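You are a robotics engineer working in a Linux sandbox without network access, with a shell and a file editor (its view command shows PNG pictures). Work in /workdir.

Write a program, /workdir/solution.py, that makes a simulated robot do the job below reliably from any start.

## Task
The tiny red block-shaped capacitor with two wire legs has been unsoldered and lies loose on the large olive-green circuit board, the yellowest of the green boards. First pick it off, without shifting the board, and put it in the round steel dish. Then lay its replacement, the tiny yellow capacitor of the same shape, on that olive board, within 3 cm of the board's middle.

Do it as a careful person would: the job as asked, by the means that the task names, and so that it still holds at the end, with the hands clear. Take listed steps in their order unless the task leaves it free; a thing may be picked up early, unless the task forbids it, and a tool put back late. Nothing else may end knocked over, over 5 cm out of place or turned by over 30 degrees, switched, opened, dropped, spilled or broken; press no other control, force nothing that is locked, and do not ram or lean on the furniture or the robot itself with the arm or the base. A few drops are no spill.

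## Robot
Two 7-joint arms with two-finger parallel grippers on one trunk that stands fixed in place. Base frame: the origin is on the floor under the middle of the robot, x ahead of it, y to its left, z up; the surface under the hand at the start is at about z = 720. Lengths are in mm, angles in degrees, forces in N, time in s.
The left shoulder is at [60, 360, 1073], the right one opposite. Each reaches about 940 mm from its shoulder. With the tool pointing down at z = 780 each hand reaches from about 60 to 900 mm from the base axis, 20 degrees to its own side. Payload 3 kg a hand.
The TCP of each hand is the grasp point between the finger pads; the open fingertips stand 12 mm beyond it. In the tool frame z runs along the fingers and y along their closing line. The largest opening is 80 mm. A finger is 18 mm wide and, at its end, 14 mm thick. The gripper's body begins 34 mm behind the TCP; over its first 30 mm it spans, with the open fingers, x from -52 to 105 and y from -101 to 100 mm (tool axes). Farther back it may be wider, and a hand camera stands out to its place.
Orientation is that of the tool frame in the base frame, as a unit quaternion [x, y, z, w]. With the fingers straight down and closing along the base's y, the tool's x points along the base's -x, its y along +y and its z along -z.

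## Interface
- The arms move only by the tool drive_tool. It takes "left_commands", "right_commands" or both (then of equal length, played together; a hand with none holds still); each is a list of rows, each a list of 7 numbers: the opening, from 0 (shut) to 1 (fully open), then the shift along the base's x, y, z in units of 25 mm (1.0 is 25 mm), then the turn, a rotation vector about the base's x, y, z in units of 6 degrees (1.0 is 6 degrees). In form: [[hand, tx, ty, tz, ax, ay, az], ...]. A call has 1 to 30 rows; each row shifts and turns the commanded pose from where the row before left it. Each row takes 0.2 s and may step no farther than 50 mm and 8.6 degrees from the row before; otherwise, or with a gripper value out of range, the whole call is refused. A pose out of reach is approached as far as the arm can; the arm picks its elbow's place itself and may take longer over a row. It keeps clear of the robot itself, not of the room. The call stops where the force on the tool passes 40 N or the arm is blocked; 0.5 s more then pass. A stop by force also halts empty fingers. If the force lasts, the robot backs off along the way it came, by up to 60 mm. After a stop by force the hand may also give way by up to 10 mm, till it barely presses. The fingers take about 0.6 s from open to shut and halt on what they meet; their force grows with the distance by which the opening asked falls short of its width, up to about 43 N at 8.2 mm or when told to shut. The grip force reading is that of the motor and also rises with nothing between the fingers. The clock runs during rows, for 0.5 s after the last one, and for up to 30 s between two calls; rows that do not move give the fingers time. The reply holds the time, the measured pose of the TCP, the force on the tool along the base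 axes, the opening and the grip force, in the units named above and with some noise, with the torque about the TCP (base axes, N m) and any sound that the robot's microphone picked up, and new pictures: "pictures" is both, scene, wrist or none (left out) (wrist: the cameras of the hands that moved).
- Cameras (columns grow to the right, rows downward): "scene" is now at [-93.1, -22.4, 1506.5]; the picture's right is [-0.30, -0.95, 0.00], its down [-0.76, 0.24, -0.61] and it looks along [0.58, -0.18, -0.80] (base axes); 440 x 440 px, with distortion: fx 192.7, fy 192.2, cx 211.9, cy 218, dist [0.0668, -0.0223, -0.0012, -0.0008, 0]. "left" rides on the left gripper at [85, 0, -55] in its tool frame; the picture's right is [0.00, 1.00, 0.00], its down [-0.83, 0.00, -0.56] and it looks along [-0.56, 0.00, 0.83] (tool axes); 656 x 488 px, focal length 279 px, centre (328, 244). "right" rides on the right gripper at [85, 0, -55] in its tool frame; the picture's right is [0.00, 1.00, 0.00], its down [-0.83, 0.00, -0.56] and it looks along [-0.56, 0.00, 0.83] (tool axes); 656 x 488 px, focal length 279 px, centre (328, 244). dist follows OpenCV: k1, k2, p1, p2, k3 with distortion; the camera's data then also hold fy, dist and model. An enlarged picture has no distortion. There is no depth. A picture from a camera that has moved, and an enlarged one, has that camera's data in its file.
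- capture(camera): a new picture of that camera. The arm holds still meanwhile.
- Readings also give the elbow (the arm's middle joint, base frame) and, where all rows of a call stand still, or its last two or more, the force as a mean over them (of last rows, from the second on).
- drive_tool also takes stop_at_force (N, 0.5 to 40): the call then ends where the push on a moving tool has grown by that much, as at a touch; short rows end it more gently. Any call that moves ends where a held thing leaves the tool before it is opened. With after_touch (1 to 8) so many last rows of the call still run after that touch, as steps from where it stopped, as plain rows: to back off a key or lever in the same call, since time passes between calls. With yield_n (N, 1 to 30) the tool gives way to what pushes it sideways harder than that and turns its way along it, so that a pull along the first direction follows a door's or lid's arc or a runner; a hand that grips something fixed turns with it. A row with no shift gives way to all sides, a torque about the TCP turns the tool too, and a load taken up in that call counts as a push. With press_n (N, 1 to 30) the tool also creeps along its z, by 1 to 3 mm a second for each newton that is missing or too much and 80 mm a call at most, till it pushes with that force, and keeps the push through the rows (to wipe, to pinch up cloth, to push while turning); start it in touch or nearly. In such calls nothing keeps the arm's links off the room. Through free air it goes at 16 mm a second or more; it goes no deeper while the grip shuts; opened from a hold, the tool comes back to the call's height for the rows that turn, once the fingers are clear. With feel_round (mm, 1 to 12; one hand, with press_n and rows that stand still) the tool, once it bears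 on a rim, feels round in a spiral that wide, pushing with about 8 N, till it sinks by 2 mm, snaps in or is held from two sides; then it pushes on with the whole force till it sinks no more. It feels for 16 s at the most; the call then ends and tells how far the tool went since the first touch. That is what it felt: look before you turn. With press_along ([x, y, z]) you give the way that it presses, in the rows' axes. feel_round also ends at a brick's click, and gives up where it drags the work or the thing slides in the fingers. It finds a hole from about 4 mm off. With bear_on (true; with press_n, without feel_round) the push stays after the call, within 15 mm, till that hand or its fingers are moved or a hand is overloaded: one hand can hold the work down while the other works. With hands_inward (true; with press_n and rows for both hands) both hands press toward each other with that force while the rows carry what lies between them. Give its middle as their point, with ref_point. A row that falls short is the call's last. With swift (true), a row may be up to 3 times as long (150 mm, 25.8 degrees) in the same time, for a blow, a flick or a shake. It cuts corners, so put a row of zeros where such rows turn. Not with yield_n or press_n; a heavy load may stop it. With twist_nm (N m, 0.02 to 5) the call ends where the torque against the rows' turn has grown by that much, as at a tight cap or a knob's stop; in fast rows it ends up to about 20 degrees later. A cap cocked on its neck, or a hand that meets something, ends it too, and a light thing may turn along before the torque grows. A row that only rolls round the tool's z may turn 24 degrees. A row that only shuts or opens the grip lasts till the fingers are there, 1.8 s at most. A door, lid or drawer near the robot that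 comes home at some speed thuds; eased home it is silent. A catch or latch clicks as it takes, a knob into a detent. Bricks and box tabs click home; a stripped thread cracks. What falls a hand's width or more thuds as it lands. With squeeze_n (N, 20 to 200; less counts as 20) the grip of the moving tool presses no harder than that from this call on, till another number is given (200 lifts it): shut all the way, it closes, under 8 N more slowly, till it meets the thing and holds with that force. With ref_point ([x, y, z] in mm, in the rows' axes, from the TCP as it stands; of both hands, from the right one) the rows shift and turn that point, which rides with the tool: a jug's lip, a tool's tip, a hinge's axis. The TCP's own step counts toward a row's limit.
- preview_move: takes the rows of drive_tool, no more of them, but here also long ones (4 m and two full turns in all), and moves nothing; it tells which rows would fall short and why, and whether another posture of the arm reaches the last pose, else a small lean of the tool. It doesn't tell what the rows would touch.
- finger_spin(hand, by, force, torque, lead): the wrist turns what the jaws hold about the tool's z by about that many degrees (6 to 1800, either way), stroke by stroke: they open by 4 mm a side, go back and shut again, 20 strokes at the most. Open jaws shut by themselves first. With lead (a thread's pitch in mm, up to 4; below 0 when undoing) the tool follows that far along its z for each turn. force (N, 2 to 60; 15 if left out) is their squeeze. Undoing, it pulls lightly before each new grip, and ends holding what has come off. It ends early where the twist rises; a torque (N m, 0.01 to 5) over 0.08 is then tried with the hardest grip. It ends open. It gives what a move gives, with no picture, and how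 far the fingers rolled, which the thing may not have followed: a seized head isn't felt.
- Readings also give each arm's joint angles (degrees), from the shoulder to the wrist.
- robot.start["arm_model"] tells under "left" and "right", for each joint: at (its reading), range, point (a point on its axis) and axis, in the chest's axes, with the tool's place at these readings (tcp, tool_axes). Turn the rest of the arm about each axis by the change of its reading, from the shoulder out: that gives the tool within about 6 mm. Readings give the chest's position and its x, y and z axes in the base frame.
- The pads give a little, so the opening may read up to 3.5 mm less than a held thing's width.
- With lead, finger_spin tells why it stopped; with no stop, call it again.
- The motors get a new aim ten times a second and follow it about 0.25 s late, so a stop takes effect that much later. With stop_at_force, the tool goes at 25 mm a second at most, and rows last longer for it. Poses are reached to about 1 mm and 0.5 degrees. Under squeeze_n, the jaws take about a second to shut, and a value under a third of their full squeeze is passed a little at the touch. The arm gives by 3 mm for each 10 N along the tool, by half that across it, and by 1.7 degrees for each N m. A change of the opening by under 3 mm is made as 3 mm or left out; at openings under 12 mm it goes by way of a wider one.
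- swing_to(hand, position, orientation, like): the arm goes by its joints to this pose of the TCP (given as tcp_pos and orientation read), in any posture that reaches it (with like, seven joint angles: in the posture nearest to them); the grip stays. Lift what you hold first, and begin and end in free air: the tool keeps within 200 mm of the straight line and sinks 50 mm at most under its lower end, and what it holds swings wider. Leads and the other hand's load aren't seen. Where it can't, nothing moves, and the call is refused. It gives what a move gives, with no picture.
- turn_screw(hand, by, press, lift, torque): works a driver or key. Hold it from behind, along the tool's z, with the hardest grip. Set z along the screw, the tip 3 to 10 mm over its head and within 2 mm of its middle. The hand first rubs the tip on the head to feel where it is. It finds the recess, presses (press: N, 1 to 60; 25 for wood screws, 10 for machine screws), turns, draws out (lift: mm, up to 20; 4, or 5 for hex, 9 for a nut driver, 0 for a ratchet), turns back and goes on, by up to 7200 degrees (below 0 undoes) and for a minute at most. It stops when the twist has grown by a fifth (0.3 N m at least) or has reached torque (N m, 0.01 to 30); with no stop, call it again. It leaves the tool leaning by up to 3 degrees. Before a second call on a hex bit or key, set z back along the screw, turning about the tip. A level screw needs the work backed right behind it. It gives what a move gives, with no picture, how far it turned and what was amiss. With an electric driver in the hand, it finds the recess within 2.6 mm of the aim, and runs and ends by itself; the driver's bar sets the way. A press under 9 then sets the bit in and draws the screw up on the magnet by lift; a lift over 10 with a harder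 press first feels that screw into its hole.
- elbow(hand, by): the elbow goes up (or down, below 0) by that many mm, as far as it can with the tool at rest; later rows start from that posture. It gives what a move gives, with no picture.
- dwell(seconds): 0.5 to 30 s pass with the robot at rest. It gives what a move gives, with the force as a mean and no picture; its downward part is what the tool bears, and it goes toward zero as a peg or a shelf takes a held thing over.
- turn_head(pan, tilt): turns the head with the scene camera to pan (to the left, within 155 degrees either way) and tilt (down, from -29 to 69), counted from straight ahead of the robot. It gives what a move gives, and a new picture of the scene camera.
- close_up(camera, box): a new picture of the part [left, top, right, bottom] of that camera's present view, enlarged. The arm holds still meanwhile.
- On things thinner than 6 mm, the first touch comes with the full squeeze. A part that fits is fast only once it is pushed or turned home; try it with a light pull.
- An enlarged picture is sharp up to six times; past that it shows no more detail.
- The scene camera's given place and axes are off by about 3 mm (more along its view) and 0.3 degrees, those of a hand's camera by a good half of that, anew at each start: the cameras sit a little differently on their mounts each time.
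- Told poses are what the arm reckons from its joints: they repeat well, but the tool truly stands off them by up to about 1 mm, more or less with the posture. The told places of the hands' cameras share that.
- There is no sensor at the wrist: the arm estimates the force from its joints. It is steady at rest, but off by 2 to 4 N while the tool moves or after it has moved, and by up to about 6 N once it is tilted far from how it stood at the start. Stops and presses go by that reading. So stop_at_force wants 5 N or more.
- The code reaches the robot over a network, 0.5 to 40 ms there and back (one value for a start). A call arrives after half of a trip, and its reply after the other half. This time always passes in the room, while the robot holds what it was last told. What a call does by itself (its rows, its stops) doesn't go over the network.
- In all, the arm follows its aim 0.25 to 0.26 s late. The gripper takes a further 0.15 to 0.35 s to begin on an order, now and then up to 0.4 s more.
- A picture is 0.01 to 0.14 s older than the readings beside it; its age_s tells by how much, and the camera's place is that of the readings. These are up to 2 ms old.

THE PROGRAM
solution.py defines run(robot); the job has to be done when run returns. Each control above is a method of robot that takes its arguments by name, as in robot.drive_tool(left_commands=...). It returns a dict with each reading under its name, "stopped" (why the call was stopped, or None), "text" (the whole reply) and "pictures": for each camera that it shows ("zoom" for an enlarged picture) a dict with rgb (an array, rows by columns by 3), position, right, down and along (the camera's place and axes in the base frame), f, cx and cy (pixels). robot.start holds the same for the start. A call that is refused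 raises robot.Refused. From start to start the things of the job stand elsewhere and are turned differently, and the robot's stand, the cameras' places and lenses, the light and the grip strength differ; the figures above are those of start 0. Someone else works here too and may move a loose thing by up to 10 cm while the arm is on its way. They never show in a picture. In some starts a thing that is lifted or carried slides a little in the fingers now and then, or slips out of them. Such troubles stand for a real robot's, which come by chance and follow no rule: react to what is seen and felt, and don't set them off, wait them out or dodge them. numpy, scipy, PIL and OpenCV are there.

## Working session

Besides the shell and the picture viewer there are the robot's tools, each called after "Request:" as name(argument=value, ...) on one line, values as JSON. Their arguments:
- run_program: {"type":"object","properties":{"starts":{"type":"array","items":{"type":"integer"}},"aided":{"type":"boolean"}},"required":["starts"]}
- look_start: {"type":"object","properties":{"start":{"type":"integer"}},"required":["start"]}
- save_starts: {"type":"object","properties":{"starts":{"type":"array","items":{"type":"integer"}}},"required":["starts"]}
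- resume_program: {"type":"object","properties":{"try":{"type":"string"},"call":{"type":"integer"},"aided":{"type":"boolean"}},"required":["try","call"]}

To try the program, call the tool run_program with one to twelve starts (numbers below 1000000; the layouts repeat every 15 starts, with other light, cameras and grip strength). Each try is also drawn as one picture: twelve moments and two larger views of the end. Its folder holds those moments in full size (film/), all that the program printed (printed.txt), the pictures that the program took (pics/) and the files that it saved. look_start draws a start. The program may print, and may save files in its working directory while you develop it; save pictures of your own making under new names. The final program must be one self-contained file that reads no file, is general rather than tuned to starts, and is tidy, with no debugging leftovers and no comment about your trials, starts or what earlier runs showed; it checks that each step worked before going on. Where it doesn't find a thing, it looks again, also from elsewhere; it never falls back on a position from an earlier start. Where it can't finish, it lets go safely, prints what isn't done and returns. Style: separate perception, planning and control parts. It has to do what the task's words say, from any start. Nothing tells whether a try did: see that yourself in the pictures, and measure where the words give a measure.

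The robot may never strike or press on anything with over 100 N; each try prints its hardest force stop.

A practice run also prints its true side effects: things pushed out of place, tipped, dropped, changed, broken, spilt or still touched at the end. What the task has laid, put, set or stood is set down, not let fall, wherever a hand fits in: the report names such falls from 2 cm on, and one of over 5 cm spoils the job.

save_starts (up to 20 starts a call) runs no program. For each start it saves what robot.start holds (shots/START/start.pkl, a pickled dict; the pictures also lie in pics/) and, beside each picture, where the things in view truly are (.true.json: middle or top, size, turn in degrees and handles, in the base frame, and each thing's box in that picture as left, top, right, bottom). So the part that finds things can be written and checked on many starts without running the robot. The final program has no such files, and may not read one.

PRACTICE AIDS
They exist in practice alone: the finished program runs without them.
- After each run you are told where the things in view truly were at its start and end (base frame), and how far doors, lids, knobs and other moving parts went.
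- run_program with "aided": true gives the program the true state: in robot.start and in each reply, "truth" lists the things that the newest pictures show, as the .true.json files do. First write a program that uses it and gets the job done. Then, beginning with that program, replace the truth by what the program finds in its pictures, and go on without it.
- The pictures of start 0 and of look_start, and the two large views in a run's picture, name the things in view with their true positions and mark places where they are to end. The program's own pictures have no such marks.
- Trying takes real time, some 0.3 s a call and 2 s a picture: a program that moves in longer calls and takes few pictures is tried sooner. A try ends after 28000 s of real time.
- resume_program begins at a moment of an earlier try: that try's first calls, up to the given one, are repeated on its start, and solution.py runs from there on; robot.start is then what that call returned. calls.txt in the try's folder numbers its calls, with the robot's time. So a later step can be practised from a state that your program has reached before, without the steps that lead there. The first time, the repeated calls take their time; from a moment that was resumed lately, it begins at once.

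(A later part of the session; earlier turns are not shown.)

```bash
cd /workdir && wc -l final.py && cat final.py | sed -n 1,520p
```

```text
923 final.py
"""Swap a capacitor: the red one goes from the olive board into the steel dish, then the
yellow one onto the middle of that board.

Lengths are in mm and angles in degrees, in the base frame unless the tool's is named.
"""
import copy
import itertools
from dataclasses import dataclass, replace
from typing import Callable

import cv2
import numpy as np
from scipy import ndimage, optimize
from scipy.spatial.transform import Rotation

UP = np.array([0.0, 0.0, 1.0])

# The workplace and the things of the job.
TABLE = 720.0
BENCH = np.array([575.0, -70.0, TABLE])      # the middle of the area that the hands work in
BENCH_REACH = 470
QUARTERS = BENCH + [[x, y, 0] for x in (-185, 185) for y in (200, -200)]
PART_SIZE = (20.0, 14.0, 8.0)                # a capacitor's body; the legs run along the 14
PART_ROUNDING = 3.0
HUES = {"red": (-11, 21), "yellow": (35, 63)}
FRINGE_HUES = {"red": (-25, 50), "yellow": (35, 68)}     # in shade and in reflected light
BOARD_SIZE = (159, 199)
DISH_RADIUS = 74.5
DISH_HEIGHT = 42.0
DISH_DEPTH = 28.0

# The robot; fingers are given in the tool's frame.
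SIDES = {"left": 1, "right": -1}
FULLY_OPEN = 80.0
FINGERTIPS = np.array([[9.0, 0.0, 12.0], [-9.0, 0.0, 12.0]])
FINGER_EDGES = np.array([                    # of one finger, fully open
    [[9.0, 49.3, -4.5], [9.0, 49.3, 7.0]],   # between the dark pad and the bright metal
    [[9.0, 54.3, -4.5], [9.0, 54.3, 7.0]],
    [[7.6, 42.0, 11.0], [7.6, 53.0, 11.0]],
    [[8.0, 48.1, -5.5], [-8.0, 48.1, -5.5]],
    [[-9.0, 41.0, -5.3], [-9.0, 47.0, -5.3]],
])
TRAVEL_HEIGHT = TABLE + 110
TOUCH_N = 6
SQUEEZE_N = 30
ATTEMPTS = 9


class Setback(Exception):
    """A step went wrong and can be tried again."""


class Unfinished(Exception):
    """The job cannot go on."""


def apart(a, b):
    """The level distance between points."""
    return np.linalg.norm(np.subtract(a, b)[..., :2], axis=-1)


def heading(vector):
    return np.degrees(np.arctan2(vector[1], vector[0]))


def at_height(point, z):
    return np.array([*point[:2], z])


# ---------------------------------------------------------------------------- perception

class View:
    """A picture without distortion, with the place and the axes of its camera."""

    def __init__(self, picture, shift=0.0):
        self.rgb = np.asarray(picture["rgb"], np.float32) / 255
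        self.size = np.array(self.rgb.shape[1::-1])
        self.clear = self.size - 1.0        # the last column and row that no fingers hide
        self.eye = np.asarray(picture["position"], float) + shift
        self.axes = np.array([picture[name] for name in ("right", "down", "along")], float)
        self.focal = picture["f"]
        self.middle = np.array([picture["cx"], picture["cy"]]) - 0.5

    def project(self, points):
        local = (np.asarray(points) - self.eye) @ self.axes.T
        return self.middle + self.focal * local[..., :2] / np.maximum(local[..., 2:], 1.0)

    def scale(self, point):
        """Pixels for each mm at that point."""
        return self.focal / max((point - self.eye) @ self.axes[2], 50.0)

    def box(self, point, radius):
        """A square inside the picture that shows so much round the point."""
        half = min(radius * self.scale(point), self.size.min() / 2)
        middle = np.clip(self.project(point), half, self.size - half)
        return [int(edge) for edge in (*middle - half, *middle + half)]


class Chart:
    """Views redrawn from straight above on the level of `centre`, 1 mm a cell.

    Columns run along x and rows along y.
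    """

    def __init__(self, views, centre, reach):
        steps = np.arange(-reach, reach + 1.0)
        self.points = centre + np.dstack(np.meshgrid(steps, steps, 0.0))
        total = weights = 0.0
        for view in views:
            pixels = view.project(self.points)
            weight = np.minimum(pixels, view.clear - pixels).min(2).clip(0, 20)[..., None]
            total = total + weight * sample(blur(view.rgb, 0.3 * view.scale(centre)), pixels)
            weights = weights + weight
        self.rgb = np.float32(total / np.maximum(weights, 1e-6))
        self.seen = weights[..., 0] > 8

    def point(self, cell):
        return self.points[0, 0] + [*cell, 0.0]

    def field(self, layer):
        """A layer of this chart as a function of points."""
        def read(points):
            cells = np.moveaxis((points - self.points[0, 0])[..., 1::-1], -1, 0)
            return ndimage.map_coordinates(np.float32(layer), cells, order=1, mode="nearest")
        return read


@dataclass
class Part:
    """A capacitor's body: a rounded block of `size` along `axes` (rows, the upright one last)."""
    colour: str
    centre: np.ndarray
    axes: np.ndarray
    size: tuple

    @property
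    def corners(self):
        """The centres of its rounded corners."""
        signs = np.array(list(itertools.product((-1, 1), repeat=3)))
        return self.centre + signs * (np.array(self.size) / 2 - PART_ROUNDING) @ self.axes

    def extent(self, directions):
        """How far it goes along unit directions, counted from the origin."""
        return (directions @ self.corners.T).max(-1) + PART_ROUNDING

    @property
    def foot(self):
        return at_height(self.centre, -self.extent(-UP))

    def seen_from(self, origin, frame):
        """The same part in the frame with that origin and those axes (columns)."""
        return replace(self, centre=(self.centre - origin) @ frame, axes=self.axes @ frame)


def blur(image, sigma):
    return cv2.GaussianBlur(np.float32(image), (0, 0), sigma)


def sample(image, pixels):
    return cv2.remap(image, np.float32(pixels), None, cv2.INTER_LINEAR)


def slopes(image):
    return cv2.Sobel(image, -1, 1, 0, scale=1 / 8), cv2.Sobel(image, -1, 0, 1, scale=1 / 8)


def morph(mask, operation, size):
    disc = cv2.getStructuringElement(cv2.MORPH_ELLIPSE, (size, size))
    return cv2.morphologyEx(np.uint8(mask), operation, disc) > 0


def hulls(mask):
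    contours, _ = cv2.findContours(np.uint8(mask), cv2.RETR_EXTERNAL, cv2.CHAIN_APPROX_SIMPLE)
    return [cv2.convexHull(contour)[:, 0] for contour in contours]


def hsv(rgb, sigma):
    return cv2.split(cv2.cvtColor(blur(rgb, sigma), cv2.COLOR_RGB2HSV))


def within(hue, band):
    return (hue - band[0]) % 360 < band[1] - band[0]


def coloured(rgb, colour, sigma):
    hue, saturation, value = hsv(rgb, sigma)
    mask = within(hue, HUES[colour]) & (saturation > 0.5) & (value > 0.15)
    return morph(mask, cv2.MORPH_CLOSE, 5)


def texture(chart):
    """The fine pattern of a chart, without light and shade."""
    grey = chart.rgb.mean(2) + 0.05
    return np.tanh(3 * np.log(blur(grey, 0.7) / blur(grey, 4))) * chart.seen


def camera_shift(view, tcp, frame):
    """How far a hand's camera sits off its told place, in the tool's frame.

    It is the shift that lays the edges of the fully open fingers on those in the picture.
    """
    ends = tcp + np.vstack([FINGER_EDGES, FINGER_EDGES[:, ::-1] * [1, -1, 1]]) @ frame.T
    points = np.linspace(ends[:, 0], ends[:, 1], 12).reshape(1, -1, 3)
    run = np.diff(view.project(ends), axis=1)[:, 0]
    run /= np.linalg.norm(run, axis=1, keepdims=True)
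    dark_to_bright = np.arange(len(ends)) % len(FINGER_EDGES) == 0
    best = np.zeros(3)
    for span, softness in ((7.0, 0.45), (0.9, 0.2)):
        shifts = best + list(itertools.product(np.linspace(-span, span, 23), repeat=3))
        pixels = view.project(points - (shifts @ frame.T)[:, None])
        dx, dy = (sample(slope, pixels).reshape(len(shifts), -1, len(ends))
                  for slope in slopes(blur(np.sqrt(view.rgb.mean(2)), softness * view.scale(tcp))))
        step = dy * run[:, 0] - dx * run[:, 1]
        step = np.where(dark_to_bright, 4 * step.clip(0), np.abs(step))
        best = shifts[np.sqrt(step).sum((1, 2)).argmax()]
    return best


def find_board(chart, share=1.0):
    """The middle of the board of the yellowest green, or None; `share` of it should be in view."""
    hue, saturation, value = hsv(cv2.medianBlur(np.uint8(255 * chart.rgb), 7) / 255, 0.5)
    greens = hue[within(hue, (75, 175)) & (saturation > 0.35) & (value > 0.15)]
    enough = int(share * np.prod(BOARD_SIZE) / 5)
    if len(greens) <= enough:
        return None
    yellowest = np.partition(greens, enough)[enough]
    olive = within(hue, (yellowest - 20, min(yellowest + 20, 132))) & (saturation > 0.2)
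    olive = morph(olive & (value > 0.08), cv2.MORPH_CLOSE, 9)
    glare = (saturation <= 0.2) & (value > 0.5)
    votes = np.float32(np.select([~chart.seen, olive, glare], [0, 1, 0], -1))
    fits = []
    for angle in np.arange(0, 180, 2.0):
        turn = cv2.getRotationMatrix2D((len(votes) / 2,) * 2, angle, 1.0)
        cover = cv2.boxFilter(cv2.warpAffine(votes, turn, votes.shape), -1, BOARD_SIZE,
                              borderType=cv2.BORDER_CONSTANT)
        _, best, _, cell = cv2.minMaxLoc(cover)
        fits.append((best, *cv2.invertAffineTransform(turn) @ [*cell, 1]))
    best, *cell = max(fits)
    return chart.point(cell) if best > 0.6 * share else None


def find_dish(chart, share=1.0):
    """The middle of a circle of edges like the dish's rim, or None; `share` should be in view."""
    dx, dy = slopes(blur(np.sqrt(chart.rgb.mean(2)), 0.8))
    edges = (dx + 1j * dy) ** 2 / (dx ** 2 + dy ** 2 + 0.012 ** 2) * chart.seen
    steps = np.arange(-round(DISH_RADIUS) - 6, round(DISH_RADIUS) + 7)
    spokes = steps + 1j * steps[:, None]
    ring = np.exp(-0.5 * ((np.abs(spokes) - DISH_RADIUS) / 1.5) ** 2)
    ring = ring / ring.sum() * np.exp(2j * np.angle(spokes))
    cover = sum(cv2.filter2D(np.float32(half(edges)), -1, np.float32(half(ring)),
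                             borderType=cv2.BORDER_CONSTANT) for half in (np.real, np.imag))
    _, best, _, cell = cv2.minMaxLoc(cover)
    return chart.point(cell) if best > 0.5 * share else None


def find_spots(chart, colour, near=None):
    """Spots of a capacitor's colour and about its size; the vivid and the near ones first."""
    mask = morph(coloured(chart.rgb, colour, 0.5), cv2.MORPH_OPEN, 3)
    vividness = chart.field(blur(np.ptp(chart.rgb, axis=2) * mask, 5))
    ranked = []
    for hull in hulls(mask):
        cell, size, _ = cv2.minAreaRect(hull)
        if min(size) > 4 and max(size) < 42 and 70 < cv2.contourArea(hull) < 750:
            spot = chart.point(cell)
            distance = 0 if near is None else apart(spot, near)
            ranked.append((distance / 300 - vividness(spot[None])[0], spot))
    return [spot for _, spot in sorted(ranked, key=lambda pair: pair[0])]


def find_surface(views, near):
    """The point over or under `near` on the level where two views show the same print, or None."""
    def match(z):
        a, b = (texture(Chart([view], at_height(near, z), 40)).ravel() for view in views)
        return a @ b / (np.linalg.norm(a) * np.linalg.norm(b) + 1e-6)

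    z = max(TABLE + np.arange(0, 80, 2.0), key=match)
    z = max(z + np.arange(-2, 2.1, 0.25), key=match)
    return at_height(near, z) if match(z) > 0.35 else None


def outline_planes(view, colour, near):
    """Planes through the camera that touch the coloured thing at `near` all round, or None.

    There are two sets, round its pure colour and round that with a fringe of shade and glare.
    A plane is its outward normal followed by its distance from the origin.
    """
    found = [hull for hull in hulls(coloured(view.rgb, colour, 1.0))
             if cv2.contourArea(hull) > 40 * view.scale(near) ** 2]
    if not found:
        return None
    pure = max(found, key=lambda hull: cv2.pointPolygonTest(hull, tuple(view.project(near)), True))
    core = cv2.fillConvexPoly(np.zeros(view.rgb.shape[:2], np.uint8), pure, 1) > 0
    hue, saturation, value = hsv(view.rgb, 1.2)
    shade = (saturation > 0.3) & (saturation * value > 0.05)
    glare = (saturation > 0.15) & (value > 0.75)
    fringe = within(hue, FRINGE_HUES[colour]) & (shade | glare)
    fringe &= ndimage.distance_transform_edt(~core) < 8 * view.scale(near)
    wide = max([pure] + hulls(morph(core | fringe, cv2.MORPH_OPEN, 21)), key=cv2.contourArea)
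    outline_planes.h = pure, wide #DEV
    return np.array([tangent_planes(view, pure), tangent_planes(view, wide)])


def tangent_planes(view, hull):
    angles = np.radians(np.arange(0, 360, 10))
    outward = np.c_[np.cos(angles), np.sin(angles)]
    extent = ((hull - view.middle) @ outward.T).max(0) + 0.5
    normals = np.c_[outward, -extent / view.focal] @ view.axes
    normals /= np.linalg.norm(normals, axis=1, keepdims=True)
    return np.c_[normals, normals @ view.eye]


def fit_part(outlines, colour, near):
    """The capacitor, on any of its faces, that has these outlines; None for another shape."""
    planes = np.hstack(outlines)

    def part(unknowns, size):
        turn = Rotation.from_euler("ZYX", unknowns[3:6], degrees=True)
        return Part(colour, unknowns[:3], turn.as_matrix().T, size)

    def misfit(unknowns, size):
        *_, pitch, roll, margin = unknowns
        pure, wide = part(unknowns, size).extent(planes[..., :3]) + margin - planes[..., 3]
        return np.r_[np.where(np.abs(pure) < np.abs(wide), pure, wide), 0.1 * pitch, 0.1 * roll]

    fits = [(optimize.least_squares(misfit, [*near, yaw, 0, 0, 0], args=(size,), loss="soft_l1",
                                    f_scale=0.15, max_nfev=60), size)
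            for size in itertools.permutations(PART_SIZE) if size[0] > size[1]
            for yaw in (20, 65, 110, 155)]
    fit, size = min(fits, key=lambda pair: pair[0].cost)
    INFO[:] = np.abs(fit.fun[:-2]).mean(), fit.x[-1] #DEV
    matches = np.abs(fit.fun[:-2]).mean() < 0.6 and -1.0 < fit.x[-1] < 1.8
    return part(fit.x, size) if matches else None


INFO = [] #DEV
def clutter(chart):
    """Where a chart differs from its prevailing colour by more than a shadow would."""
    tone = np.log(blur(chart.rgb, 1.0) + 0.08)
    tone -= np.median(tone[chart.seen], axis=0)
    odd = (np.ptp(tone, axis=2) > 0.45) | (tone.mean(2) > 0.7)
    return morph(odd & chart.seen, cv2.MORPH_OPEN, 5)


def raised_things(views, centre, spare=0.0):
    """A field that nears 1 where things stand out from a surface, by parallax or by colour.

    What lies within `spare` of the centre doesn't count.
    """
    a, b = (Chart([view], centre, 60) for view in views)
    parallax = (15 * blur((texture(a) - texture(b)) ** 2, 2.5) - 0.5).clip(0, 1)
    layer = np.maximum(parallax, 0.5 * (clutter(a) & clutter(b)))
    return a.field(layer * (apart(a.points, centre) >= spare))


def sharp_things(view, centre):
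    """A field that nears 1 on things that lie on bright steel, but not on its soft reflections."""
    grey = np.sqrt(view.rgb)
    edges = copy.copy(view)
    edges.rgb = blur(np.abs(blur(grey, 0.9) - 2 * blur(grey, 1.5) + blur(grey, 1.92)), 3)
    chart = Chart([edges], centre, 60)
    detail = chart.rgb.mean(2)
    floor = chart.seen & (apart(chart.points, centre) < 0.55 * DISH_RADIUS)
    low, high = np.percentile(detail[floor], [50, 96])
    layer = ((detail - low) / (high - low + 1e-6)).clip(0, 1) ** 2
    return chart.field(blur(np.where(chart.seen, layer, 0.1), 3))


# ------------------------------------------------------------------------------ planning

@dataclass
class Pose:
    """A pose of the TCP: fingers down, turned by `yaw` and leant about their closing line.

    The yaw is not wrapped, so it also tells which way round the wrist has turned.
    """
    point: np.ndarray
    yaw: float = 0.0
    lean: float = 0.0

    @property
    def frame(self):
        return Rotation.from_euler("ZY", [self.yaw, 180 + self.lean], degrees=True).as_matrix()

    def shifted(self, in_tool):
        return replace(self, point=self.point + self.frame @ in_tool)

    def raised(self, by):
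        return replace(self, point=self.point + by * UP)

    def no_lower_than(self, z):
        return self.raised(max(0.0, z - self.point[2]))

    def toward(self, other, share):
        return Pose(self.point + share * (other.point - self.point),
                    self.yaw + share * (other.yaw - self.yaw),
                    self.lean + share * (other.lean - self.lean))


@dataclass
class Site:
    """Where a part is to be laid."""
    name: str
    find: Callable          # finds `mark` in a chart
    mark: np.ndarray
    depth: float            # of the surface under the mark
    play: float             # how far off the middle a part may be aimed
    tolerance: float        # how far off the middle it may end
    most_lean: int
    crowding: Callable      # a field of what lies there, from a near view and the middle

    @property
    def middle(self):
        return self.mark - self.depth * UP

    def holds(self, part, views):
        """Whether the views in which a part was measured show it lying in its place here."""
        mark = self.find(Chart(views, at_height(part.centre, self.mark[2]), 200), share=0.85)
        return (mark is not None and apart(part.centre, mark) < self.tolerance
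                and self.middle[2] - 6 < part.foot[2] < self.mark[2] + 4)


def shoulder(side):
    return np.array([60.0, 360.0 * SIDES[side], 1073.0])


def bearing(side, point):
    return heading(point - shoulder(side))


def stretch(side, pose):
    """How far from its shoulder the arm has to hold its wrist."""
    fingers = pose.frame[:, 2]
    wrist = pose.point - 207 * fingers - shoulder(side)
    return np.hypot(np.linalg.norm(np.cross(wrist, fingers)) - 88, wrist @ fingers)


def strain(side, pose):
    """How awkward a pose, with the way up from it, is for an arm; infinite if out of reach."""
    roll = SIDES[side] * (pose.yaw - bearing(side, pose.point))
    if not -190 <= roll <= 100:
        return np.inf
    near, far = sorted(stretch(side, p) for p in (pose, pose.no_lower_than(TRAVEL_HEIGHT)))
    if near < 225 or far > 717:
        return np.inf
    return pose.lean + 0.03 * abs(roll) + 0.6 * max(0, far - 700) + 0.3 * max(0, 260 - near)


def cheapest(options):
    """The (cost, choice) of least cost."""
    return min(options, key=lambda option: option[0], default=(np.inf, None))


def yaws(side, point):
    return bearing(side, point) + SIDES[side] * np.arange(-180, 91, 15)


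def pose_over(point, yaw, lean, load=None):
    """The pose in which the fingers, with the load (a Part in their frame), just reach a point."""
    pose = Pose(point, yaw, lean)
    down = -pose.frame[2]
    hang, middle = (FINGERTIPS @ down).max(), np.array([9 * down[0], 0, 9.5])
    if load:
        hang, middle = max(hang, load.extent(down)), load.centre
    return replace(pose, point=at_height(pose.shifted(-middle).point, point[2] + hang))


def footprint(yaw, opening):
    """Level offsets that cover the fingers' ends and what lies between them."""
    reach = opening / 2 + 16
    grid = itertools.product(np.linspace(-12, 12, 9), np.linspace(-reach, reach, 21), [0.0])
    return np.array(list(grid)) @ Pose(None, yaw).frame.T


def plan_reach(arm, point, turns=None, most_lean=39, load=None):
    """(cost, pose) of the arm's easiest way to reach down to a point."""
    poses = (pose_over(point, yaw, lean, load) for lean in range(0, most_lean + 1, 3)
             for yaw in (yaws(arm.side, point) if turns is None else turns))
    return cheapest((arm.effort(pose), pose) for pose in poses)


def plan_look(arm, point):
    """(cost, poses) of two places side by side from which a hand's camera looks down on a point."""
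    pairs = ([Pose(point, yaw, lean).shifted([0, aside, -150]) for aside in (-40, 40)]
             for yaw in yaws(arm.side, point) for lean in range(0, 50, 7))
    return cheapest((max(map(arm.effort, pair)), pair) for pair in pairs)


def plan_close_look(arm, grip):
    """Two poses from which to measure a part on the way down to its grip."""
    aside = min((grip.shifted([0, y, -60]) for y in (-45, 45)),
                key=lambda pose: abs(stretch(arm.side, pose) - 480))
    return aside, grip.shifted([0, 0, -45])


def grip_point(part):
    """How far down the fingertips go."""
    return at_height(part.centre, max(part.foot[2] + 1.5, part.centre[2] - 5))


def opening_for(part, pose):
    closing = pose.frame[:, 1]
    return part.extent(closing) + part.extent(-closing) + 12


def plan_grip(arm, part, crowding):
    """(cost, pose) of the best grip: by the ends, where no legs are, and clear of other things."""
    tips = grip_point(part)
    options = []
    for axis, size in zip(part.axes, part.size):
        slope = abs(np.degrees(np.arcsin(axis[2].clip(-1, 1))))
        if slope > 45:
            continue
        dislike = slope + (0, 25, 10)[PART_SIZE.index(size)]
        for askew in (0, -10, 10, -20, 20):
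            yaw = heading(axis) - 90 + askew
            cost, pose = plan_reach(arm, tips, yaw + 180.0 * np.arange(-2, 3))
            crowd = crowding(tips + footprint(yaw, opening_for(part, pose))).mean()
            options.append((cost + dislike + 3 * abs(askew) + 400 * crowd, pose))
    return cheapest(options)
```

```bash
cd /workdir && cat final.py | sed -n 521,1200p
```

```text
def settled(exact, rough, levels):
    """A closely measured part at the mean height of both measurements and of a level it lies on."""
    feet = [z for z in (exact.foot[2], rough.foot[2], *levels) if abs(z - exact.foot[2]) < 3.5]
    return replace(exact, centre=exact.centre + (np.mean(feet) - exact.foot[2]) * UP)


def refine_grip(grip, rough, exact):
    """The grip planned for a roughly measured part, moved onto the closely measured one."""
    turn = (heading(exact.axes[0]) - heading(rough.axes[0]) + 45) % 90 - 45
    return pose_over(grip_point(exact), grip.yaw + turn, grip.lean)


def plan_release(arm, site, crowding):
    """(cost, pose) that brings the load just over a free spot near the middle of a site."""
    steps = np.linspace(-site.play, site.play, 17)
    offsets = np.array([[x, y, 0] for x in steps for y in steps if np.hypot(x, y) <= site.play])
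    spots = site.middle + offsets + 2.5 * UP
    options = []
    for yaw in yaws(arm.side, site.middle):
        covered = spots[:, None] + footprint(yaw, arm.width + 8)
        costs = 1500 * crowding(covered).mean(1) + apart(covered, site.middle).max(1)
        cost, pose = plan_reach(arm, spots[costs.argmin()], [yaw], site.most_lean, arm.load)
        options.append((cost + costs.min(), pose))
    return cheapest(options)


def plan_route(arm, goal, crowding):
    """Poses on a short way to the goal that runs over bare bench, where there is any."""
    start = arm.pose
    if apart(start.point, goal.point) < 120:
        return [goal]
    across = np.cross(UP, goal.point - start.point) / apart(start.point, goal.point)
    bounds = np.array([start.point, goal.point, BENCH + [0, 220, 0], BENCH - [0, 220, 0]])
    thirds = [start.toward(goal, share) for share in (1 / 3, 2 / 3)]
    options = []
    for swerves in itertools.product(range(-160, 161, 20), repeat=2):
        vias = [replace(pose, point=(pose.point + by * across).clip(bounds.min(0), bounds.max(0)))
                for pose, by in zip(thirds, swerves)]
        if all(np.isfinite(strain(arm.side, via)) for via in vias):
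            corners = np.array([pose.point for pose in (start, *vias, goal)])
            crowd = crowding(np.linspace(corners[:-1], corners[1:], 25)).mean(0)
            options.append((apart(corners[:-1], corners[1:]) @ (1 + 8 * crowd), vias))
    return [*(cheapest(options)[1] or []), goal]


# ------------------------------------------------------------------------------- control

class Arm:
    """One arm with its gripper and its camera."""

    def __init__(self, robot, side):
        self.robot, self.side = robot, side
        self.readings = robot.start
        self.rest = Pose(np.array([420.0, 560.0 * SIDES[side], 1020.0]))
        self.opening = FULLY_OPEN
        self.camera_shift = np.zeros(3)
        self.load = None            # the Part in the fingers, in the tool's frame
        self.taken_at = None        # the pose in which it was gripped
        self.failures = []          # poses that did not work out

    @property
    def width(self):
        return self.readings[f"{self.side}_width"]

    @property
    def tcp(self):
        return np.array(self.readings[f"{self.side}_tcp_pos"])

    @property
    def frame(self):
        return Rotation.from_quat(self.readings[f"{self.side}_orientation"]).as_matrix()

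    @property
    def pose(self):
        yaw = np.degrees(np.arctan2(-self.frame[0, 1], self.frame[1, 1]))
        roll = self.readings[f"{self.side}_joint angles"][6]
        about = bearing(self.side, self.tcp) + SIDES[self.side] * roll
        return Pose(self.tcp, about + (yaw - about + 180) % 360 - 180,
                    np.degrees(np.arcsin(self.frame[2, 0])))

    def effort(self, pose):
        """The cost of a pose: its strain, and more if it is like one that failed."""
        turns = [pose.yaw - bad.yaw for bad in self.failures if apart(bad.point, pose.point) < 90]
        return strain(self.side, pose) + sum(50 * np.cos(np.radians(turn)) ** 2
                                             + 20 * (abs(turn) < 45) for turn in turns)

    def look(self):
        view = self._view(self.robot.capture(camera=self.side)["pictures"][self.side])
        view.clear[1] = view.project(self.tcp + self.frame @ FINGERTIPS[0])[1]
        return view

    def look_closely(self, view, point):
        reply = self.robot.close_up(camera=self.side, box=view.box(point, 30))
        return self._view(reply["pictures"]["zoom"])

    def _view(self, picture):
        return View(picture, self.frame @ self.camera_shift)

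    def drive(self, steps, **limits):
        """Play steps of shift and turn; tell whether the robot stopped them."""
        for first in range(0, len(steps), 30):
            rows = [[self.opening / FULLY_OPEN, *map(float, step)] for step in steps[first:][:30]]
            self.readings = self.robot.drive_tool(**{f"{self.side}_commands": rows}, **limits)
            stopped = self.readings["stopped"]
            if self.load and (self.width < 4 or "left the tool" in str(stopped)):
                self.let_go()
                raise Setback("it slipped out of the fingers")
            if stopped:
                return True
        return False

    def glide(self, goals, pace, **limits):
        """Go through poses at `pace` mm a row; tell whether the robot stopped on the way."""
        start, frame, steps = self.pose, self.frame, []
        for goal in goals:
            shift = goal.point - start.point
            turn = np.hypot(goal.yaw - start.yaw, goal.lean - start.lean)
            count = int(np.ceil(max(np.linalg.norm(shift) / pace, turn / 7, 1)))
            for row in range(count):
                before, frame = frame, start.toward(goal, (row + 1) / count).frame
                spin = Rotation.from_matrix(frame @ before.T).as_rotvec(degrees=True)
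                spin /= max(1, np.linalg.norm(spin) / 8.5)
                steps.append([*shift / count / 25, *spin / 6])
            start = goal
        return self.drive(steps + [[0] * 6], **limits)

    def move(self, *goals, pace=35):
        stopped = self.glide(goals, pace)
        if not stopped and np.linalg.norm(goals[-1].point - self.tcp) > 4:
            stopped = self.glide(goals[-1:], pace)
        if stopped or np.linalg.norm(goals[-1].point - self.tcp) > 10:
            self.fail(goals[-1], "the arm did not get where it was sent")

    def lower_to(self, goal):
        """Come down on a pose along the fingers, by feel; tell how far short of it that ended."""
        self.move(goal.shifted([0, 0, (self.tcp[2] - goal.point[2]) / goal.frame[2, 2]]), pace=20)
        if self.glide([goal], 2, stop_at_force=TOUCH_N):
            self.move(self.pose.shifted([0, 0, -1]))
        return np.linalg.norm(self.tcp - goal.point)

    def fail(self, pose, why):
        self.failures.append(pose)
        raise Setback(why)

    def rise(self, z=TRAVEL_HEIGHT):
        if self.tcp[2] < z - 2:
            self.move(self.pose.no_lower_than(z), pace=15)

    def travel(self, goal):
        """Go to a pose in the air by a way that is clear of all that lies on the bench."""
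        self.rise()
        self.move(goal.no_lower_than(TRAVEL_HEIGHT))
        if goal.point[2] < TRAVEL_HEIGHT:
            self.move(goal)

    def park(self):
        if np.linalg.norm(self.tcp - self.rest.point) > 20:
            self.travel(self.rest)

    def calibrate_and_park(self):
        """Measure the camera's place against the fingers, before changing backgrounds."""
        self.set_opening(FULLY_OPEN)
        start, shifts = self.pose, []
        for share in (0.0, 0.5, 1.0):
            self.travel(start.toward(self.rest, share))
            shifts.append(camera_shift(self.look(), self.tcp, self.frame))
        self.camera_shift = np.median(shifts, axis=0)

    def set_opening(self, opening):
        self.opening = float(opening)
        self.drive([[0] * 6] * 2, squeeze_n=SQUEEZE_N)

    def grip(self, part, pose):
        if self.lower_to(pose) > 4:
            self.fail(pose, "the fingers met something on the way down")
        self.set_opening(0)
        if not min(PART_SIZE) - 3 < self.width < max(PART_SIZE) + 4:
            self.let_go()
            self.fail(pose, "the fingers did not close on it")
        self.load, self.taken_at = part.seen_from(self.tcp, self.frame), self.pose

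    def check_load(self, view):
        """See that the part is still held, and note how far it has slid down."""
        centre = self.tcp + self.frame @ self.load.centre
        planes = outline_planes(self.look_closely(view, centre), self.load.colour, centre)
        self.drive([[0] * 6])
        if planes is not None:
            *normal, distance = max(planes[1], key=lambda plane: plane[:3] @ self.frame[:, 2])
            outward, down = normal @ self.frame, -self.frame[2]
            excess = distance - 0.5 - normal @ self.tcp - self.load.extent(outward)
            self.load.centre += down * np.clip(excess / max(outward @ down, 0.4), 0, 7)

    def let_go(self):
        self.load = None
        self.set_opening(max(self.width + 8, 16))


class Job:
    """The steps of the job; one arm works at a time while the other rests out of the way."""

    def __init__(self, robot):
        self.robot = robot
        self.arms = [Arm(robot, side) for side in SIDES]
        self.board = self.dish = self.bench_clutter = None

    def assign(self, plan, site=None):
        """Give a step to the arm that does it best and also reaches the site; return its plan."""
        options = []
        for arm in [self.arm] if self.arm.load else self.arms:
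            cost, choice = plan(arm)
            if site:
                cost += min(plan_reach(arm, site.middle, most_lean=site.most_lean)[0], 500)
            options.append((cost + 5 * (arm is not self.arm), (arm, choice)))
        cost, (arm, choice) = cheapest(options)
        if not np.isfinite(cost):
            return None
        if arm is not self.arm:
            self.arm.park()
            self.arm = arm
        return choice

    def survey(self):
        """Enlarged views of the whole bench from the head."""
        if not self.arm.load:
            self.arm.park()
        whole = View(self.robot.turn_head(pan=-8, tilt=52)["pictures"]["scene"])
        replies = (self.robot.close_up(camera="scene", box=whole.box(q, 240)) for q in QUARTERS)
        return [View(reply["pictures"]["zoom"]) for reply in replies]

    def look_down(self, point, site=None):
        """Yield two views of a point from a hand's camera; none if it is out of reach."""
        for pose in self.assign(lambda arm: plan_look(arm, point), site) or []:
            self.arm.travel(pose)
            yield self.arm.look()

    def lookouts(self, z, near=None, site=None):
        """Yield charts to search in: from over `near`, from the head, then from over the bench."""
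        if near is not None:
            for view in itertools.islice(self.look_down(near, site), 1):
                yield Chart([view], at_height(near, z), 250)
        yield Chart(self.survey(), at_height(BENCH, z), BENCH_REACH)
        for quarter in QUARTERS:
            for view in self.look_down(at_height(quarter, TABLE + 60)):
                yield Chart([view], at_height(quarter, z), 300)

    def search(self, name, find, charts):
        for chart in charts:
            found = find(chart)
            if found is not None:
                return found
        raise Unfinished(f"the {name} is nowhere to be seen")

    def prepare(self):
        """Find the dish and the board, and measure how high the board's top is."""
        for arm in self.arms:
            arm.calibrate_and_park()
        views = self.survey()
        bench = Chart(views, BENCH + 20 * UP, BENCH_REACH)
        self.bench_clutter = bench.field(blur(morph(clutter(bench), cv2.MORPH_DILATE, 41), 15))
        rims = Chart(views, BENCH + DISH_HEIGHT * UP, BENCH_REACH)
        rim = self.search("dish", find_dish,
                          itertools.chain([rims], self.lookouts(TABLE + DISH_HEIGHT)))
        self.dish = Site("dish", find_dish, rim, DISH_DEPTH, play=28, tolerance=DISH_RADIUS - 8,
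                         most_lean=15, crowding=sharp_things)
        self.board = self.search("olive board", self.measure_board,
                                 itertools.chain([bench], self.lookouts(TABLE + 20)))

    def measure_board(self, chart):
        """The board as a site, if the chart shows it and a hand's camera bears that out."""
        rough = find_board(chart)
        views = [] if rough is None else list(self.look_down(rough + 15 * UP, self.dish))
        top = find_surface(views, rough) if views else None
        middle = None if top is None else find_board(Chart(views, top, 200))
        if middle is None:
            return None
        things = raised_things(views, middle)
        return Site("olive board", find_board, middle, 0.0, play=8, tolerance=20, most_lean=39,
                    crowding=lambda *_: things)

    def measure_part(self, colour, near, views, slack):
        """Fit a capacitor within `slack` of `near` while `views` are taken.

        Returns the part or None, and the views.
        """
        taken, outlines = [], []
        for view in views:
            if slack and not taken:
                near = next(iter(find_spots(Chart([view], near, slack), colour, near)), near)
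            taken.append(view)
            outlines.append(outline_planes(self.arm.look_closely(view, near), colour, near))
            if outlines[-1] is None:
                return None, taken
        return fit_part(outlines, colour, near) if taken else None, taken

    def locate(self, colour, near, site):
        """Look for a capacitor till a spot of its colour proves to have its shape."""
        def examine(chart):
            for spot in find_spots(chart, colour, near)[:2]:
                part, views = self.measure_part(colour, spot, self.look_down(spot, site), 120)
                if part:
                    return part, views
                self.arm.failures.append(self.arm.pose)
            return None

        z = TABLE + 5 if near is None else near[2]
        return self.search(f"{colour} capacitor", examine, self.lookouts(z, near, site))

    def pick(self, part, views, site):
        crowding = raised_things(views, part.foot, spare=17)
        grip = self.assign(lambda arm: plan_grip(arm, part, crowding), site)
        if grip is None:
            raise Unfinished(f"the {part.colour} capacitor lies out of reach")
        arm = self.arm
        arm.opening = opening_for(part, grip)

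        def close_views():
            aside, above = plan_close_look(arm, grip)
            arm.travel(aside)
            yield arm.look()
            arm.move(above)
            yield arm.look()

        exact, _ = self.measure_part(part.colour, part.centre, close_views(), 0)
        if not exact or apart(exact.centre, part.centre) > 8:
            arm.fail(grip, "it is not where it was seen")
        exact = settled(exact, part, (TABLE, self.board.middle[2]))
        arm.grip(exact, refine_grip(grip, part, exact))

    def crowding(self, points):
        """What a carried part should rather not pass over."""
        return self.bench_clutter(points) + (apart(points, self.dish.mark) < DISH_RADIUS + 20)

    def carry_to(self, site):
        """Carry the load, just clear of the things, till the site is seen right under the hand."""
        arm = self.arm
        height = max(self.dish.mark[2] + 8, self.board.mark[2] + 15)
        for _ in range(4):
            beyond = replace(arm.load, centre=arm.load.centre + [15, 0, 0]) if site.depth else arm.load
            cost, goal = plan_reach(arm, at_height(site.mark, height), None, site.most_lean, beyond)
            if not np.isfinite(cost):
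                raise Unfinished(f"the {site.name} is out of reach")
            arm.rise(goal.point[2])
            arm.move(*plan_route(arm, goal, self.crowding), pace=25)
            view = arm.look()
            expected, mark = site.mark, site.find(Chart([view], site.mark, 200), share=0.45)
            if mark is None:
                mark = self.search(site.name, site.find, self.lookouts(expected[2], expected))
                view = None
            site.mark = mark
            if view and apart(mark, expected) < 10:
                return view
        raise Setback(f"the {site.name} is not where it was seen")

    def lay(self, site):
        arm = self.arm
        view = self.carry_to(site)
        arm.check_load(view)
        cost, release = plan_release(arm, site, site.crowding(view, site.middle))
        if not np.isfinite(cost):
            raise Unfinished(f"the {site.name} is out of reach")
        if arm.lower_to(release) > 5:
            arm.fail(release, "something is in the way where it was to lie")
        arm.let_go()

    def transfer(self, colour, near, site):
        """Bring a capacitor to a site, till it is seen to lie there."""
        for _ in range(ATTEMPTS):
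            try:
                if not self.arm.load:
                    part, views = self.locate(colour, near, site)
                    if site.holds(part, views):
                        return
                    self.pick(part, views, site)
                self.lay(site)
                near = at_height(self.arm.tcp, site.middle[2] + 5)
            except Setback as setback:
                print(f"The {colour} capacitor: {setback}; trying again.")
                near = at_height(self.arm.tcp, TABLE + 20)
        raise Unfinished(f"the {colour} capacitor was not seen in its place after {ATTEMPTS} attempts")

    def finish(self):
        """Put back what is still held, and take the hands away."""
        if self.arm.load:
            self.arm.travel(self.arm.taken_at.shifted([0, 0, -45]))
            self.arm.lower_to(self.arm.taken_at.raised(2))
            self.arm.let_go()
        self.arm.park()


def run(robot):
    job = Job(robot)
    to_do = ["the red capacitor into the dish", "the yellow capacitor onto the board"]
    try:
        job.prepare()
        job.transfer("red", job.board.middle + 5 * UP, job.dish)
        to_do.pop(0)
        job.transfer("yellow", None, job.board)
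        print("Done: the red capacitor lies in the dish, the yellow one on the board's middle.")
    except (Setback, Unfinished, robot.Refused) as trouble:
        print(f"Not done: {' and '.join(to_do)} ({trouble}).")
    job.finish()
```

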